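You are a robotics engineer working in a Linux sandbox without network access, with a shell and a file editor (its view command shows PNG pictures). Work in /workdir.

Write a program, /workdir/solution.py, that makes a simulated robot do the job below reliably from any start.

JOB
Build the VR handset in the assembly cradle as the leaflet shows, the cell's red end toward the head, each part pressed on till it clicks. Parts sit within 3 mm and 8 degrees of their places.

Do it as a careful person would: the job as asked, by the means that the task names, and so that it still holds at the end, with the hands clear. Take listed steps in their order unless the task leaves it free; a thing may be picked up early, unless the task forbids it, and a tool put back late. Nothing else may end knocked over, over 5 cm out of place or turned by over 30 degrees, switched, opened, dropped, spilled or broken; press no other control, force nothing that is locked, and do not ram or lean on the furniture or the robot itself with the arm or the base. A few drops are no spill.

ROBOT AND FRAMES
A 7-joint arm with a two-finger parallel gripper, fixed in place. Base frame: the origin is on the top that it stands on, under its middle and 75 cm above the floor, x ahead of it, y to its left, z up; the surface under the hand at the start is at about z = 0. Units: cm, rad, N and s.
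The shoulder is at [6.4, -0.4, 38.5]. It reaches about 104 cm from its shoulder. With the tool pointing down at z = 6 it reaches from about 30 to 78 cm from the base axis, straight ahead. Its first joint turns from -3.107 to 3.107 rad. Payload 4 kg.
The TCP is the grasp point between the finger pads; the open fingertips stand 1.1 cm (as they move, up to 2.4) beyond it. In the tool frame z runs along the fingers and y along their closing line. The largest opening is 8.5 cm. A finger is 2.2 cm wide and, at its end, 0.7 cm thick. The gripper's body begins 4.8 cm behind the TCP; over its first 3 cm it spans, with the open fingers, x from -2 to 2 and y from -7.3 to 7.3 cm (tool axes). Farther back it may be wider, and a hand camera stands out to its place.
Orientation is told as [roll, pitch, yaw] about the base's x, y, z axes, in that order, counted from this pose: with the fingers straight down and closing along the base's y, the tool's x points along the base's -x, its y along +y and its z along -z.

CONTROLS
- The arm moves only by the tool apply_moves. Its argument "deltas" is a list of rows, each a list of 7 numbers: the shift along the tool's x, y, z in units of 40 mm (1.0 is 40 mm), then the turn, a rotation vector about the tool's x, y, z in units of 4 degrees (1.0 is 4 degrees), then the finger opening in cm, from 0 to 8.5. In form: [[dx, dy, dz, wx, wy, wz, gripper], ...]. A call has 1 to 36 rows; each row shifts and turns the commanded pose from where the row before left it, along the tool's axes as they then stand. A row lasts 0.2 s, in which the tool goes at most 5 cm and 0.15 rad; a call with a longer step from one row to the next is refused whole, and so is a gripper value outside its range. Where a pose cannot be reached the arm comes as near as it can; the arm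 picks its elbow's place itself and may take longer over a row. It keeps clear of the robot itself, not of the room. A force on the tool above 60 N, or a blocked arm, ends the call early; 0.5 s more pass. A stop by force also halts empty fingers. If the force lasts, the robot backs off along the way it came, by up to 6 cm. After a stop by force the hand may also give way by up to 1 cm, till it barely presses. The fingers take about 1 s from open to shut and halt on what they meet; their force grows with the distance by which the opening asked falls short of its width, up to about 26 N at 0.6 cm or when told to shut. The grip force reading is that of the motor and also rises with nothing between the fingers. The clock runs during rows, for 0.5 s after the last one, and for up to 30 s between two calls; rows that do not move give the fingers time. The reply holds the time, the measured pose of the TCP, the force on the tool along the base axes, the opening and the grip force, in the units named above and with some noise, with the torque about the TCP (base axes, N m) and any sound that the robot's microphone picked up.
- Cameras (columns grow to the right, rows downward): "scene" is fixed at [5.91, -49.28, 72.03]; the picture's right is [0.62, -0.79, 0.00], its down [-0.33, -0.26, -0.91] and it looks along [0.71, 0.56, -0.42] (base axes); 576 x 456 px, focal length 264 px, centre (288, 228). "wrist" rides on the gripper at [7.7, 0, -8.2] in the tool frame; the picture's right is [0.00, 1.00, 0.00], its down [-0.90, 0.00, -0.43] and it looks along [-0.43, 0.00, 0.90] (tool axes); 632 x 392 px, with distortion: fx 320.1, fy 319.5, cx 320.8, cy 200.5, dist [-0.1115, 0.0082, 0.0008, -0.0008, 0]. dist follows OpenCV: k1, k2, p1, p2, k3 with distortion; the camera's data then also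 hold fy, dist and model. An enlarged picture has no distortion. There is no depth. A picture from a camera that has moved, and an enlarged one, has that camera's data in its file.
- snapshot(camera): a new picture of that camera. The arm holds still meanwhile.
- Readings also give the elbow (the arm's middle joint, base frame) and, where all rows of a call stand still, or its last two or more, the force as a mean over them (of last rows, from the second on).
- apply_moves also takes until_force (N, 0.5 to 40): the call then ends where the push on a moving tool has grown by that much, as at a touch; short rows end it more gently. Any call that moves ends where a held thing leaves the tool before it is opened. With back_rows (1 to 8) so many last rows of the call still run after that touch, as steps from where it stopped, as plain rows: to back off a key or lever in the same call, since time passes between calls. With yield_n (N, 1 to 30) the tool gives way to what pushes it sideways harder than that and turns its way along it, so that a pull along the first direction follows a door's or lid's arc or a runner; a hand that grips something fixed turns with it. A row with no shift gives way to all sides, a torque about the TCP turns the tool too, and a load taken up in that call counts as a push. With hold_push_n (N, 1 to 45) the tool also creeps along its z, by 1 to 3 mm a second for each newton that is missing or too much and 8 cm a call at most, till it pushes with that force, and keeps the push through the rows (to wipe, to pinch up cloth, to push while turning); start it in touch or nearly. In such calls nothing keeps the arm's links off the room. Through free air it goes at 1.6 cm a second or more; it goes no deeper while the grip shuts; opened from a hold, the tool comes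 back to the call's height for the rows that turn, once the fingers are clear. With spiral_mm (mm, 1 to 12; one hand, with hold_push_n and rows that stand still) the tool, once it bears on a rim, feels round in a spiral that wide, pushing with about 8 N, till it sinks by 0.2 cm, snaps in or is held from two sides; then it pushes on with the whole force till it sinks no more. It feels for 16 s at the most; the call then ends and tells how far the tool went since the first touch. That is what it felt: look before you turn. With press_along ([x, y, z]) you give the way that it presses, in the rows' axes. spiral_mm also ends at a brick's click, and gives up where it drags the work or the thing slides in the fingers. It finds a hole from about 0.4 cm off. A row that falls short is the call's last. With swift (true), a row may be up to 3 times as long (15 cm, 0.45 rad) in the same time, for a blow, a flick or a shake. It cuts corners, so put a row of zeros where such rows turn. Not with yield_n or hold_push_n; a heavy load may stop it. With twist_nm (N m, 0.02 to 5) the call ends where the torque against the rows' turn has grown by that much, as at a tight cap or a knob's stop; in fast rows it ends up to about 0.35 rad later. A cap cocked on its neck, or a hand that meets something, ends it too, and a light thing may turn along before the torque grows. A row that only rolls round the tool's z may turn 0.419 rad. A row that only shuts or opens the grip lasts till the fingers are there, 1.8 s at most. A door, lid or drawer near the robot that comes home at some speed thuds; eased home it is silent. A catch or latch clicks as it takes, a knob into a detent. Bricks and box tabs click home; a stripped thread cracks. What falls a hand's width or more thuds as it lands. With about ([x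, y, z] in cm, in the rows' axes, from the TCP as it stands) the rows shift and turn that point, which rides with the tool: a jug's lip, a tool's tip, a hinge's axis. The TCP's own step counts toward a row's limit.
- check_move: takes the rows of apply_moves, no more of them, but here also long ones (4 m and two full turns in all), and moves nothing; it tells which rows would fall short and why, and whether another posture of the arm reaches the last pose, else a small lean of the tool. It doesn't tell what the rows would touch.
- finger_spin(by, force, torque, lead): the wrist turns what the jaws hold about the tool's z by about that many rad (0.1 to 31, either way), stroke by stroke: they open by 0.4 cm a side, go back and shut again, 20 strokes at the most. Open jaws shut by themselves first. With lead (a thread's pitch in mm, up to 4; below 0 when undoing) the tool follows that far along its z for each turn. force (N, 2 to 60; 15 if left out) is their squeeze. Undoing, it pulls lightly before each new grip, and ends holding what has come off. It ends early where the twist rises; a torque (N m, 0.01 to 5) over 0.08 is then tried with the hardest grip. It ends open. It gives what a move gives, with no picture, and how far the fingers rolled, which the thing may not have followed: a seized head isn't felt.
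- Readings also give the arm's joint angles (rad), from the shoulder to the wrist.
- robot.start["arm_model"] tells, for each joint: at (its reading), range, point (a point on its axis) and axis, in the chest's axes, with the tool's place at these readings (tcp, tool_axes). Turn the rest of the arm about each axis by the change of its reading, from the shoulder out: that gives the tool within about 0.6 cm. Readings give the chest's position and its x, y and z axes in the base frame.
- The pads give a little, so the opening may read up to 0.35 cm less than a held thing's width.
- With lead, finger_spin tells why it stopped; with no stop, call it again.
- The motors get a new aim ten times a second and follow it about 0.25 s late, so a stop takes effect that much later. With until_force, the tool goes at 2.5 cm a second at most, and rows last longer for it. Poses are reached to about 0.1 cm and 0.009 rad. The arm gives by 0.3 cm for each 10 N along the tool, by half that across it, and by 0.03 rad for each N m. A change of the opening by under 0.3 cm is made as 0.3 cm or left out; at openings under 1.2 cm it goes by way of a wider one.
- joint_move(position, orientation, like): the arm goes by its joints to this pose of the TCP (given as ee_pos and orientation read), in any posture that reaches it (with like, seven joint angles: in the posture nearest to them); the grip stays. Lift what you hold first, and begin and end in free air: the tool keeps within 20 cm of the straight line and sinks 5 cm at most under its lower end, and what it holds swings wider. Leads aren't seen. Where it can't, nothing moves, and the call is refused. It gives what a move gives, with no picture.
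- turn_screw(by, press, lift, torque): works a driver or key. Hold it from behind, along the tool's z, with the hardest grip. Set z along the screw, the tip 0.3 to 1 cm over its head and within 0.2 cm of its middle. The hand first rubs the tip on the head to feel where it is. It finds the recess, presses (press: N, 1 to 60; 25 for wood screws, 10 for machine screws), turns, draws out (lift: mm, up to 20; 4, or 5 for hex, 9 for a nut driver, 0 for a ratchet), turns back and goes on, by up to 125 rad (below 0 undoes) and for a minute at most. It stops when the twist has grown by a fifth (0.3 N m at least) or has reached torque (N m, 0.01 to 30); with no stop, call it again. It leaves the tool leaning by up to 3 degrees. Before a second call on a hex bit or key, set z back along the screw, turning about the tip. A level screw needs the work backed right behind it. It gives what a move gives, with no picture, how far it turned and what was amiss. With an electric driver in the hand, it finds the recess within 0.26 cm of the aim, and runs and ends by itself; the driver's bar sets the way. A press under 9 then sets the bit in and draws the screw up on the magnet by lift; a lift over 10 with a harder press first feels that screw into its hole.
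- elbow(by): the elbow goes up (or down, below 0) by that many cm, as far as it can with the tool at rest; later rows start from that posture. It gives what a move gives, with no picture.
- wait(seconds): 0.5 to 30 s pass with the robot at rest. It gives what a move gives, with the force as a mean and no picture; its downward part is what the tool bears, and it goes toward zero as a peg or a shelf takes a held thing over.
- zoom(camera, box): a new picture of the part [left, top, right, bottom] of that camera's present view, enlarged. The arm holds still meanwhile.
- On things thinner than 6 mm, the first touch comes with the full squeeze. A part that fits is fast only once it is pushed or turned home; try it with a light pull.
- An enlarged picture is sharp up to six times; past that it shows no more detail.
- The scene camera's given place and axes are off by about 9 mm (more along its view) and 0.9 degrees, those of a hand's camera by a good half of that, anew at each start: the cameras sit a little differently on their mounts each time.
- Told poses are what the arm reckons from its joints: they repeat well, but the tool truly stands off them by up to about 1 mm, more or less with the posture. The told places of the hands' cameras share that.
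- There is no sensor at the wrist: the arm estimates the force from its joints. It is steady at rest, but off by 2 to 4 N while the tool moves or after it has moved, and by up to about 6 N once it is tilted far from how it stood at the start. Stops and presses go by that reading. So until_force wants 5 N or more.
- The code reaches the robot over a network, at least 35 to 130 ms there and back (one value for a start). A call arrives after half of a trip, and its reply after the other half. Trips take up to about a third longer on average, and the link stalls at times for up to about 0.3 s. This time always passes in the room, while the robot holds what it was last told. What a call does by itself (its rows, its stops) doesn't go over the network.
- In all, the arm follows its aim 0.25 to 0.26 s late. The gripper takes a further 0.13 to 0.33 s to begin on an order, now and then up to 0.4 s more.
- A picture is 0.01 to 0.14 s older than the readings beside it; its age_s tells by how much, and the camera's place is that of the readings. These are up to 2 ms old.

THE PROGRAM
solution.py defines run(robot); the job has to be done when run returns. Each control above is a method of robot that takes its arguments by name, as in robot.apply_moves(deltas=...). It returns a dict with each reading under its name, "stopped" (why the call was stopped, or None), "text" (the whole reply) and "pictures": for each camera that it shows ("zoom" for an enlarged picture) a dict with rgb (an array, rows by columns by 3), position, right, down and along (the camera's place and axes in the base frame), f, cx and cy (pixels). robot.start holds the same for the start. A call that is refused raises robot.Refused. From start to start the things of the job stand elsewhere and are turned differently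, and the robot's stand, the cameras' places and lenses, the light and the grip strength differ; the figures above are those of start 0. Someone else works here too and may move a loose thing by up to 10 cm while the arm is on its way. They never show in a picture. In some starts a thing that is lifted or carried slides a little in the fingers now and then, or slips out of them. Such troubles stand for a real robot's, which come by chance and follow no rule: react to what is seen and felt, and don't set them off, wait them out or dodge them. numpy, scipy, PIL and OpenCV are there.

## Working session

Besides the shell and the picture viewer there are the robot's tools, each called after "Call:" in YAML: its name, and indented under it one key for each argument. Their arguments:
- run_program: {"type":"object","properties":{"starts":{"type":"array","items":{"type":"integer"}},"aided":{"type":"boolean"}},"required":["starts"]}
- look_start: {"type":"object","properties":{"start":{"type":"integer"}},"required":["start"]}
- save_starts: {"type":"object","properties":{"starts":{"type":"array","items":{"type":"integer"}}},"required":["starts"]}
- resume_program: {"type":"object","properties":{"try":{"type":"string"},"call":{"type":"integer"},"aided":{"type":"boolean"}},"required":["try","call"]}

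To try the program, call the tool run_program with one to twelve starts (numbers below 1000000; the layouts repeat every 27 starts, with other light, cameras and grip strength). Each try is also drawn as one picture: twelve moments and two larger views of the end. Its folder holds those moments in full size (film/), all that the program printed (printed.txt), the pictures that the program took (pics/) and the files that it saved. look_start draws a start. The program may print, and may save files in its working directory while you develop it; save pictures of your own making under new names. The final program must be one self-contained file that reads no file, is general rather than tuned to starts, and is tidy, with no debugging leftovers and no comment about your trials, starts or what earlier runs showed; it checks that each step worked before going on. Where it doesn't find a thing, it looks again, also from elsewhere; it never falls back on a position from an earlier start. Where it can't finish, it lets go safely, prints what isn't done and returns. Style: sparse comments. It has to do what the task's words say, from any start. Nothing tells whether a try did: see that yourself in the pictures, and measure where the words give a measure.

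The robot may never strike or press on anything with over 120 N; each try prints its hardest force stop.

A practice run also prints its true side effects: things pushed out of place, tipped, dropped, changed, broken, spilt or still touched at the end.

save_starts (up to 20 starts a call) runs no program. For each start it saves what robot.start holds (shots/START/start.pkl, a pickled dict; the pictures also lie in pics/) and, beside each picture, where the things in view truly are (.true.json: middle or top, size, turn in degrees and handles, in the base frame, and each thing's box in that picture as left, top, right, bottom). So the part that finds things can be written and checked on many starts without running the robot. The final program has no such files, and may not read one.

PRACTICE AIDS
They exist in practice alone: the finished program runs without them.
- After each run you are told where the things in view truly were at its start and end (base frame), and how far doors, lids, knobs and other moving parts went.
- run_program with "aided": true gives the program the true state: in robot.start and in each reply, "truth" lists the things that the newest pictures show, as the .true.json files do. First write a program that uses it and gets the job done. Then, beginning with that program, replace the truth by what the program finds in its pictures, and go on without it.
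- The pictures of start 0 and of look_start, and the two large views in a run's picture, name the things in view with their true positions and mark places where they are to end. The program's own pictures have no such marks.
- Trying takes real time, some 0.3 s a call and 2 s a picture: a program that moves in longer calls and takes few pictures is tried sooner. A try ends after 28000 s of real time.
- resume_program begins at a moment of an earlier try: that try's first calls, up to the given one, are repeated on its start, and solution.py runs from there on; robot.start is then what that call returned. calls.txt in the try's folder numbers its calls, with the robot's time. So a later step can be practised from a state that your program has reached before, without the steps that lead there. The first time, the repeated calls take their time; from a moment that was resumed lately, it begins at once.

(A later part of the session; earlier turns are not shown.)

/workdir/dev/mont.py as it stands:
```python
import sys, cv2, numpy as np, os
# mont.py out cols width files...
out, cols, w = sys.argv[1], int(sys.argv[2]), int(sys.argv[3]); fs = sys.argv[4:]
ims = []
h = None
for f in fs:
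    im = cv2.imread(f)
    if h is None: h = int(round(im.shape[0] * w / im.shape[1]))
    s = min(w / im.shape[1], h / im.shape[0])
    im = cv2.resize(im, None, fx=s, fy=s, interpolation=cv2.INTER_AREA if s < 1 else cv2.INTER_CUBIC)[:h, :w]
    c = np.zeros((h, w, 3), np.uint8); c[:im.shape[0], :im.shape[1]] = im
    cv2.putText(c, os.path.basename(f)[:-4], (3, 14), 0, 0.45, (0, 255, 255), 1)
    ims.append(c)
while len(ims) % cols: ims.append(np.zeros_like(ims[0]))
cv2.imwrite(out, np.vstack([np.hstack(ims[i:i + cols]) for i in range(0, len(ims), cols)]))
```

Call:
run_program:
  starts: [179,180,181]

```text
start 179: the program ran to its end; ended at 485 s after 257 calls; force stops 0; side effects: none; picture: runs/077_start179/film.png
truly, at the start (base frame, cm): lower shell middle [67.9, 4.6, 1.0], turned 173.0 degrees; circuit board middle [27.4, 22.7, 0.7], turned -155.0 degrees; stick module middle [38.2, 16.6, 1.2], turned -24.0 degrees; square key middle [21.1, 35.4, 1.0], turned 119.0 degrees; square key middle [14.9, 23.0, 1.0], turned -76.0 degrees; face plate middle [53.2, 11.1, 0.9], turned -108.0 degrees; thumb cap middle [47.0, 16.4, 0.8], turned 179.0 degrees; battery cell middle [39.6, -2.9, 0.7], turned -41.0 degrees; battery cover middle [66.9, 16.0, 0.8], turned 28.0 degrees; leaflet middle [57.4, 41.2, 14.2], turned -1.0 degrees; parts rest middle [21.5, 16.5, 0.8], turned 0.0 degrees
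truly, at the end (base frame, cm): lower shell middle [45.1, 23.6, 1.6], turned 0.0 degrees; circuit board middle [40.4, 23.6, 2.5], turned 0.0 degrees; stick module middle [39.4, 23.6, 3.2], turned -90.0 degrees; square key middle [41.5, 22.6, 3.4], turned 180.0 degrees; square key middle [41.5, 24.6, 3.4], turned -90.0 degrees; face plate middle [40.4, 23.6, 2.8], turned 0.0 degrees; thumb cap middle [39.4, 23.6, 4.6], turned 87.0 degrees; battery cover middle [48.0, 23.5, 2.7], turned 0.0 degrees; leaflet middle [57.4, 41.2, 14.2], turned -1.0 degrees; parts rest middle [21.5, 16.5, 0.8], turned 0.0 degrees; blue binder middle [86.5, 23.5, 9.2], turned 0.0 degrees
lower shell: fitted
circuit board: fitted
stick module: fitted
first key: fitted
second key: fitted
face plate: fitted
thumb cap: fitted
cell: fitted
battery cover: the shell has shifted in the cradle
lower shell: fitted
battery cover: fitted
The handset is built.

start 180: the program ran to its end; ended at 398 s after 234 calls; force stops 0; side effects: none; picture: runs/077_start180/film.png
truly, at the start (base frame, cm): lower shell middle [43.5, -24.2, 1.0], turned -105.0 degrees; circuit board middle [41.5, 6.1, 1.0], turned 92.0 degrees; stick module middle [33.7, 5.3, 1.2], turned -158.0 degrees; square key middle [23.4, 16.8, 1.0], turned -108.0 degrees; square key middle [47.7, 13.1, 1.0], turned -7.0 degrees; face plate middle [28.5, -7.3, 0.9], turned -119.0 degrees; thumb cap middle [57.1, -31.4, 0.8], turned 178.0 degrees; battery cell middle [28.8, 15.8, 0.7], turned 14.0 degrees; battery cover middle [68.7, -28.9, 0.8], turned 57.0 degrees; leaflet middle [69.3, -2.9, 14.2], turned -45.0 degrees; ballpoint pen middle [62.0, 42.8, 6.4], turned 135.0 degrees; ballpoint pen middle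 [63.8, 44.4, 6.4], turned 135.0 degrees; pen pot middle [63.3, 42.8, 4.9], turned 135.0 degrees; parts rest middle [23.3, 7.1, 0.8], turned -45.0 degrees; right black folder cover flap middle [81.5, 31.6, 1.0], turned to -0.0 degrees (shut 0.0, open 180.0); label printer plug middle [39.6, 47.4, 3.2], turned 135.0 degrees
truly, at the end (base frame, cm): lower shell middle [45.0, -4.7, 1.6], turned -45.0 degrees; circuit board middle [41.7, -1.4, 2.5], turned -45.0 degrees; stick module middle [41.0, -0.7, 3.2], turned 135.0 degrees; square key middle [41.8, -2.9, 3.4], turned -135.0 degrees; square key middle [43.2, -1.5, 3.4], turned -135.0 degrees; face plate middle [41.7, -1.4, 2.8], turned -45.0 degrees; thumb cap middle [41.0, -0.7, 4.6], turned 133.0 degrees; battery cover middle [47.1, -6.7, 2.7], turned -45.0 degrees; leaflet middle [69.3, -2.9, 14.2], turned -45.0 degrees; parts rest middle [23.3, 7.1, 0.8], turned -45.0 degrees; blue binder middle [74.2, -33.9, 9.2], turned -45.0 degrees
truly, parts that move: right black folder cover flap turns from 0 (shut) to 180 (open) degrees: -0 at the start, -0 to -0 on the way, -0 at the end
lower shell: fitted
circuit board: stopped in row 31: the held thing left the tool; the commanded pose is now the measured one
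circuit board: fitted
stick module: fitted
first key: no free way
first key: fitted
second key: fitted
face plate: fitted
thumb cap: fitted
cell: fitted
battery cover: fitted
The handset is built.

start 181: the program ran to its end; ended at 324 s after 200 calls; force stops 0; side effects: none; picture: runs/077_start181/film.png
truly, at the start (base frame, cm): lower shell middle [55.9, 8.1, 1.0], turned -110.0 degrees; circuit board middle [23.4, 13.3, 0.7], turned -51.0 degrees; stick module middle [29.2, 30.0, 1.2], turned -19.0 degrees; square key middle [-3.3, 33.3, 1.0], turned 93.0 degrees; square key middle [22.0, 35.6, 1.0], turned -134.0 degrees; face plate middle [35.6, 4.8, 0.9], turned 145.0 degrees; thumb cap middle [50.3, 29.8, 0.8], turned 6.0 degrees; battery cell middle [32.1, 15.2, 0.7], turned -117.0 degrees; battery cover middle [49.4, 19.9, 0.8], turned -177.0 degrees; leaflet middle [50.9, 40.5, 14.2], turned 0.0 degrees; blue binder middle [76.5, 23.5, 9.2], turned 0.0 degrees; green binder middle [80.9, 23.5, 9.2], turned 0.0 degrees; orange binder middle [85.3, 23.5, 9.2], turned 0.0 degrees
truly, at the end (base frame, cm): lower shell middle [35.2, 23.5, 1.6], turned 0.0 degrees; circuit board middle [30.6, 23.5, 2.5], turned 0.0 degrees; square key middle [31.7, 24.5, 3.4], turned 0.0 degrees; square key middle [31.7, 22.5, 3.4], turned 0.0 degrees; face plate middle [30.6, 23.5, 2.8], turned 0.0 degrees; thumb cap middle [29.6, 23.5, 4.6], turned 95.0 degrees; battery cover middle [38.2, 23.5, 2.7], turned 0.0 degrees; leaflet middle [50.9, 40.5, 14.2], turned 0.0 degrees; parts rest middle [11.5, 16.5, 0.8], turned 0.0 degrees; blue binder middle [76.5, 23.5, 9.2], turned 0.0 degrees; green binder middle [80.9, 23.5, 9.2], turned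 0.0 degrees
lower shell: fitted
circuit board: fitted
stick module: fitted
first key: fitted
second key: fitted
face plate: fitted
thumb cap: fitted
cell: fitted
battery cover: fitted
The handset is built.
```

```bash
cd /workdir; ls runs/076_start178/pics | tail -14
```

```text
171_zoom.json
171_zoom.png
183_zoom.json
183_zoom.png
190_zoom.json
190_zoom.png
196_zoom.json
196_zoom.png
204_zoom.json
204_zoom.png
211_zoom.json
211_zoom.png
224_zoom.json
224_zoom.png
```

```bash
cd /workdir; ls runs/077_start179/pics/*zoom.png | tail -22 | xargs -n1 basename | tr '\n' ' '; grep -n zoom runs/077_start179/calls.txt | tail -22 | tr '\n' ' '; rm -f view/a.png; python3 dev/mont.py view/a.png 5 380 $(ls runs/077_start179/pics/*zoom.png | tail -20)
```

```text
171_zoom.png 178_zoom.png 200_zoom.png 211_zoom.png 218_zoom.png 223_zoom.png 236_zoom.png 243_zoom.png 251_zoom.png 254_zoom.png 256_zoom.png 259_zoom.png 261_zoom.png 264_zoom.png 266_zoom.png 268_zoom.png 269_zoom.png 272_zoom.png 274_zoom.png 276_zoom.png 283_zoom.png 296_zoom.png 144:144 241.2 s zoom 150:150 252.1 s zoom 170:170 290.7 s zoom 180:180 305.0 s zoom 186:186 317.3 s zoom 191:191 324.3 s zoom 203:203 339.7 s zoom 209:209 349.1 s zoom 217:217 361.5 s zoom 219:219 371.5 s zoom 221:221 384.3 s zoom 223:223 396.2 s zoom 225:225 406.9 s zoom 227:227 417.5 s zoom 229:229 427.8 s zoom 231:231 438.1 s zoom 232:232 446.3 s zoom 234:234 449.2 s zoom 236:236 454.9 s zoom 238:238 458.7 s zoom 245:245 469.8 s zoom 257:257 484.6 s zoom 
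```

View /workdir/view/a.png

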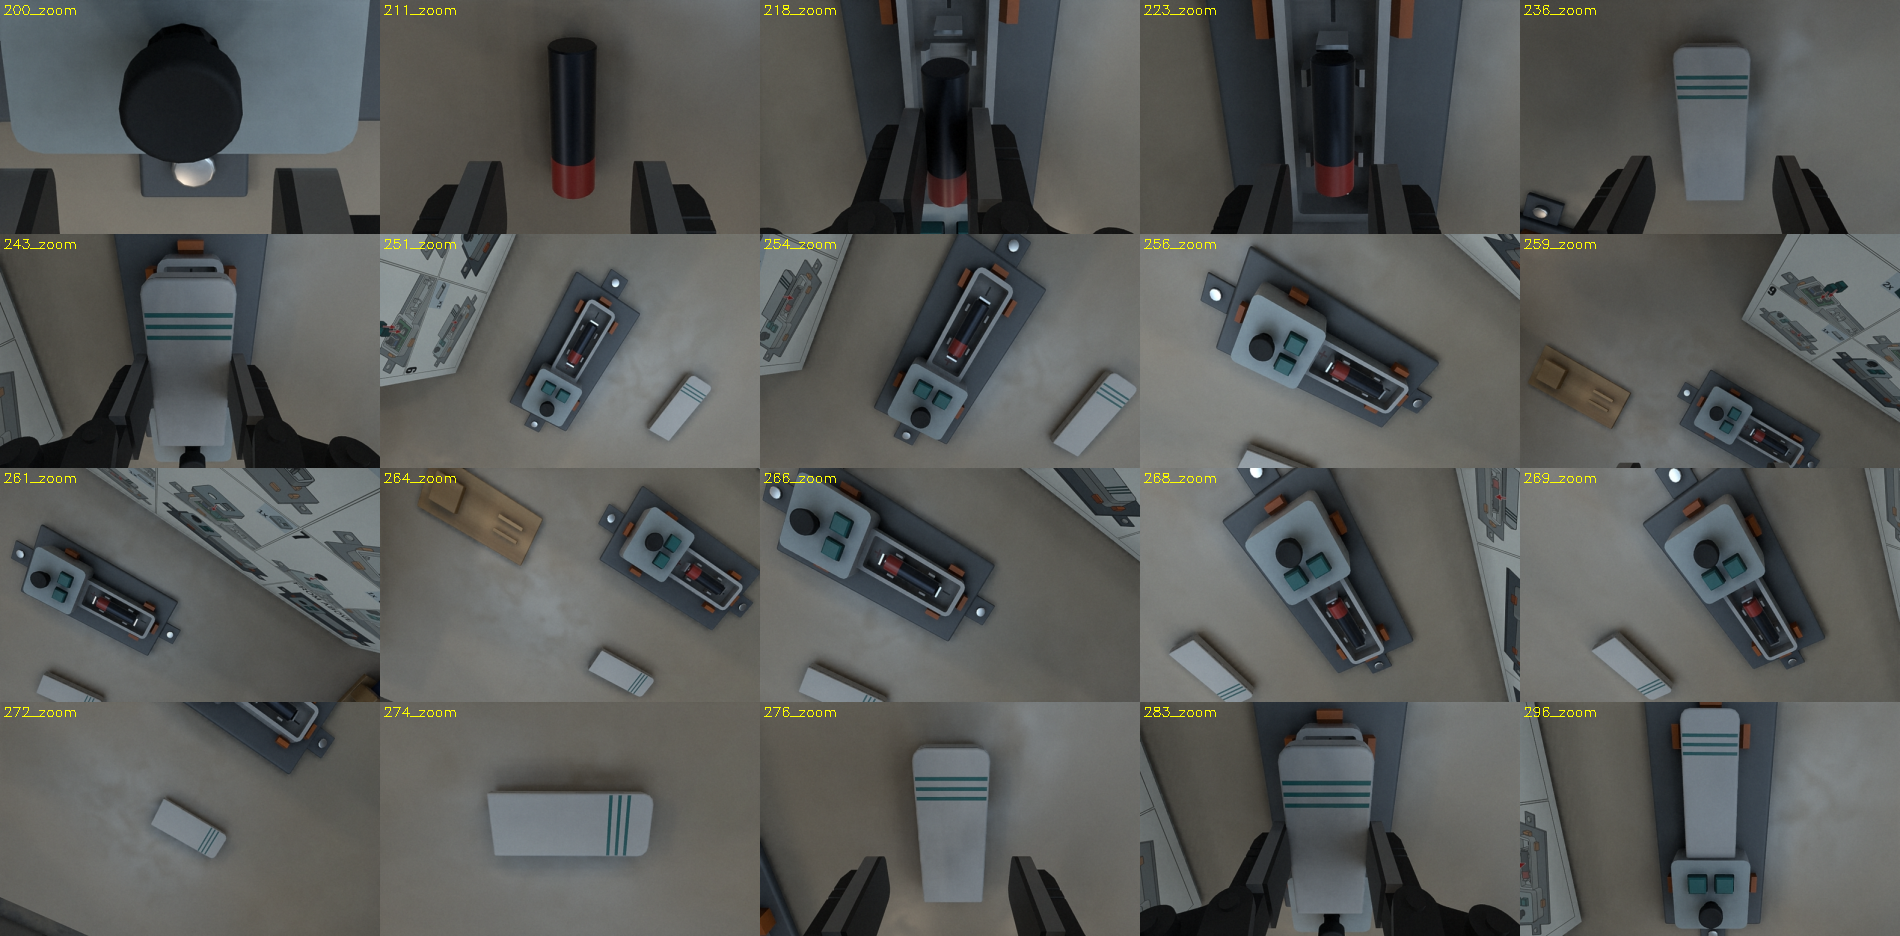

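```bash
cd /workdir && md5sum solution.py dev/final_99c0.py && wc -l solution.py && python -m py_compile solution.py && grep -nE "open\(|pickle|truth|imwrite|\.save\(|time\.sleep|start [0-9]+|layout" solution.py; grep -n "#" solution.py | head -60; ls runs | tail -5
```

```text
99c0ce4563a6bf94f9ede9533b926de2  solution.py
99c0ce4563a6bf94f9ede9533b926de2  dev/final_99c0.py
1885 solution.py
17:# ---------------------------------------------------------------- poses (4x4, cm)
73:# ---------------------------------------------------------------- shapes
206:# ---------------------------------------------------------------- the things of the job
207:# A part's origin is under its middle; once fitted, its x points from the head to the handle's end.
323:# ---------------------------------------------------------------- pictures
456:# ---------------------------------------------------------------- the robot
712:# ---------------------------------------------------------------- finding things
714:# Ranges of brightness, of red over green and of blue over green, as logarithms against the desk's.
892:# ---------------------------------------------------------------- what is on the desk
937:        self.drop = 0.75 * self.rolls  # the fingers have no room in the battery bay
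938:        self.swerve = 0.6 * (shape is cover_shape)  # it has to pass close by the face plate
1190:# ---------------------------------------------------------------- planning
1466:# ---------------------------------------------------------------- the job
1552:    # ------------------------------------------------------------ looking
1655:    # ------------------------------------------------------------ handling
076_start177
076_start178
077_start179
077_start180
077_start181
```

```bash
cd /workdir && for d in runs/075 runs/076 runs/077; do for f in $(find $d -name printed.txt | sort); do echo "== $f"; cat $f | cut -c1-200 | head -12; done; done
```

```text
find: ‘runs/075’: No such file or directory
find: ‘runs/076’: No such file or directory
find: ‘runs/077’: No such file or directory
```

```bash
cd /workdir && for d in runs/075_* runs/076_* runs/077_*; do echo "== $d"; cut -c1-200 $d/printed.txt | head -14; done
```

```text
== runs/075_start155
lower shell: fitted
circuit board: the circuit board is not where it was
circuit board: fitted
stick module: fitted
first key: fitted
second key: fitted
face plate: fitted
thumb cap: fitted
cell: fitted
battery cover: fitted
The handset is built.
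== runs/075_start156
lower shell: fitted
circuit board: fitted
stick module: fitted
first key: fitted
second key: fitted
face plate: fitted
thumb cap: fitted
cell: fitted
battery cover: fitted
The handset is built.
== runs/075_start157
lower shell: fitted
circuit board: fitted
stick module: fitted
first key: fitted
second key: fitted
face plate: the face plate is not where it was
face plate: fitted
thumb cap: fitted
cell: fitted
battery cover: fitted
The handset is built.
== runs/075_start158
lower shell: fitted
circuit board: fitted
stick module: fitted
first key: fitted
second key: fitted
face plate: fitted
thumb cap: fitted
cell: fitted
battery cover: fitted
The handset is built.
== runs/075_start159
lower shell: fitted
circuit board: fitted
stick module: fitted
first key: fitted
second key: fitted
face plate: fitted
thumb cap: fitted
cell: fitted
battery cover: fitted
The handset is built.
== runs/075_start160
lower shell: fitted
Stopped, as the circuit board and the face plate are stuck together. Not fitted: circuit board, stick module, first key, second key, face plate, thumb cap, cell, battery cover.
== runs/075_start161
lower shell: fitted
circuit board: fitted
stick module: fitted
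first key: fitted
second key: fitted
face plate: fitted
thumb cap: fitted
cell: fitted
battery cover: fitted
The handset is built.
== runs/075_start162
lower shell: fitted
circuit board: fitted
stick module: fitted
first key: fitted
second key: fitted
face plate: fitted
thumb cap: fitted
cell: fitted
battery cover: fitted
The handset is built.
== runs/075_start163
lower shell: fitted
circuit board: fitted
stick module: fitted
first key: fitted
second key: fitted
face plate: fitted
thumb cap: fitted
cell: fitted
battery cover: fitted
The handset is built.
== runs/075_start164
lower shell: fitted
circuit board: fitted
stick module: fitted
first key: fitted
second key: fitted
face plate: fitted
thumb cap: fitted
cell: fitted
battery cover: fitted
The handset is built.
== runs/075_start165
lower shell: fitted
circuit board: fitted
stick module: fitted
first key: fitted
second key: fitted
face plate: fitted
thumb cap: fitted
cell: fitted
battery cover: fitted
The handset is built.
== runs/075_start166
lower shell: fitted
circuit board: fitted
stick module: fitted
first key: fitted
second key: fitted
face plate: fitted
thumb cap: fitted
cell: fitted
battery cover: fitted
The handset is built.
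== runs/076_start167
lower shell: fitted
circuit board: the circuit board is not where it was
circuit board: fitted
stick module: fitted
first key: fitted
second key: fitted
face plate: fitted
thumb cap: fitted
cell: fitted
battery cover: fitted
The handset is built.
== runs/076_start168
lower shell: fitted
circuit board: stopped in row 6: the held thing left the tool; the commanded pose is now the measured one
circuit board: fitted
stick module: fitted
first key: fitted
second key: fitted
face plate: fitted
thumb cap: fitted
cell: fitted
battery cover: fitted
The handset is built.
== runs/076_start169
lower shell: fitted
circuit board: fitted
stick module: fitted
first key: fitted
second key: fitted
face plate: fitted
thumb cap: fitted
cell: fitted
battery cover: fitted
The handset is built.
== runs/076_start170
lower shell: fitted
circuit board: fitted
stick module: fitted
first key: fitted
second key: fitted
face plate: fitted
thumb cap: fitted
cell: fitted
battery cover: fitted
The handset is built.
== runs/076_start171
lower shell: fitted
circuit board: fitted
stick module: fitted
first key: fitted
second key: fitted
face plate: fitted
thumb cap: fitted
cell: fitted
battery cover: fitted
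The handset is built.
== runs/076_start172
lower shell: fitted
circuit board: fitted
stick module: fitted
first key: fitted
second key: fitted
face plate: fitted
thumb cap: fitted
cell: fitted
battery cover: fitted
The handset is built.
== runs/076_start173
lower shell: fitted
circuit board: fitted
stick module: fitted
first key: fitted
second key: fitted
face plate: fitted
thumb cap: fitted
cell: fitted
battery cover: fitted
The handset is built.
== runs/076_start174
lower shell: the circuit board is not where it was
lower shell: fitted
circuit board: fitted
stick module: fitted
first key: fitted
second key: fitted
face plate: fitted
thumb cap: fitted
cell: fitted
battery cover: fitted
The handset is built.
== runs/076_start175
lower shell: fitted
circuit board: fitted
stick module: fitted
first key: fitted
second key: fitted
face plate: fitted
thumb cap: fitted
cell: fitted
battery cover: fitted
The handset is built.
== runs/076_start176
lower shell: fitted
circuit board: fitted
stick module: the stick module is not where it was
stick module: fitted
first key: fitted
second key: fitted
face plate: fitted
thumb cap: fitted
cell: fitted
battery cover: fitted
The handset is built.
== runs/076_start177
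lower shell: fitted
circuit board: fitted
stick module: fitted
first key: fitted
second key: fitted
face plate: fitted
thumb cap: fitted
cell: fitted
battery cover: fitted
The handset is built.
== runs/076_start178
lower shell: fitted
circuit board: fitted
stick module: fitted
first key: fitted
second key: fitted
face plate: fitted
thumb cap: fitted
cell: fitted
battery cover: fitted
The handset is built.
== runs/077_start179
lower shell: fitted
circuit board: fitted
stick module: fitted
first key: fitted
second key: fitted
face plate: fitted
thumb cap: fitted
cell: fitted
battery cover: the shell has shifted in the cradle
lower shell: fitted
battery cover: fitted
The handset is built.
== runs/077_start180
lower shell: fitted
circuit board: stopped in row 31: the held thing left the tool; the commanded pose is now the measured one
circuit board: fitted
stick module: fitted
first key: no free way
first key: fitted
second key: fitted
face plate: fitted
thumb cap: fitted
cell: fitted
battery cover: fitted
The handset is built.
== runs/077_start181
lower shell: fitted
circuit board: fitted
stick module: fitted
first key: fitted
second key: fitted
face plate: fitted
thumb cap: fitted
cell: fitted
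battery cover: fitted
The handset is built.
```

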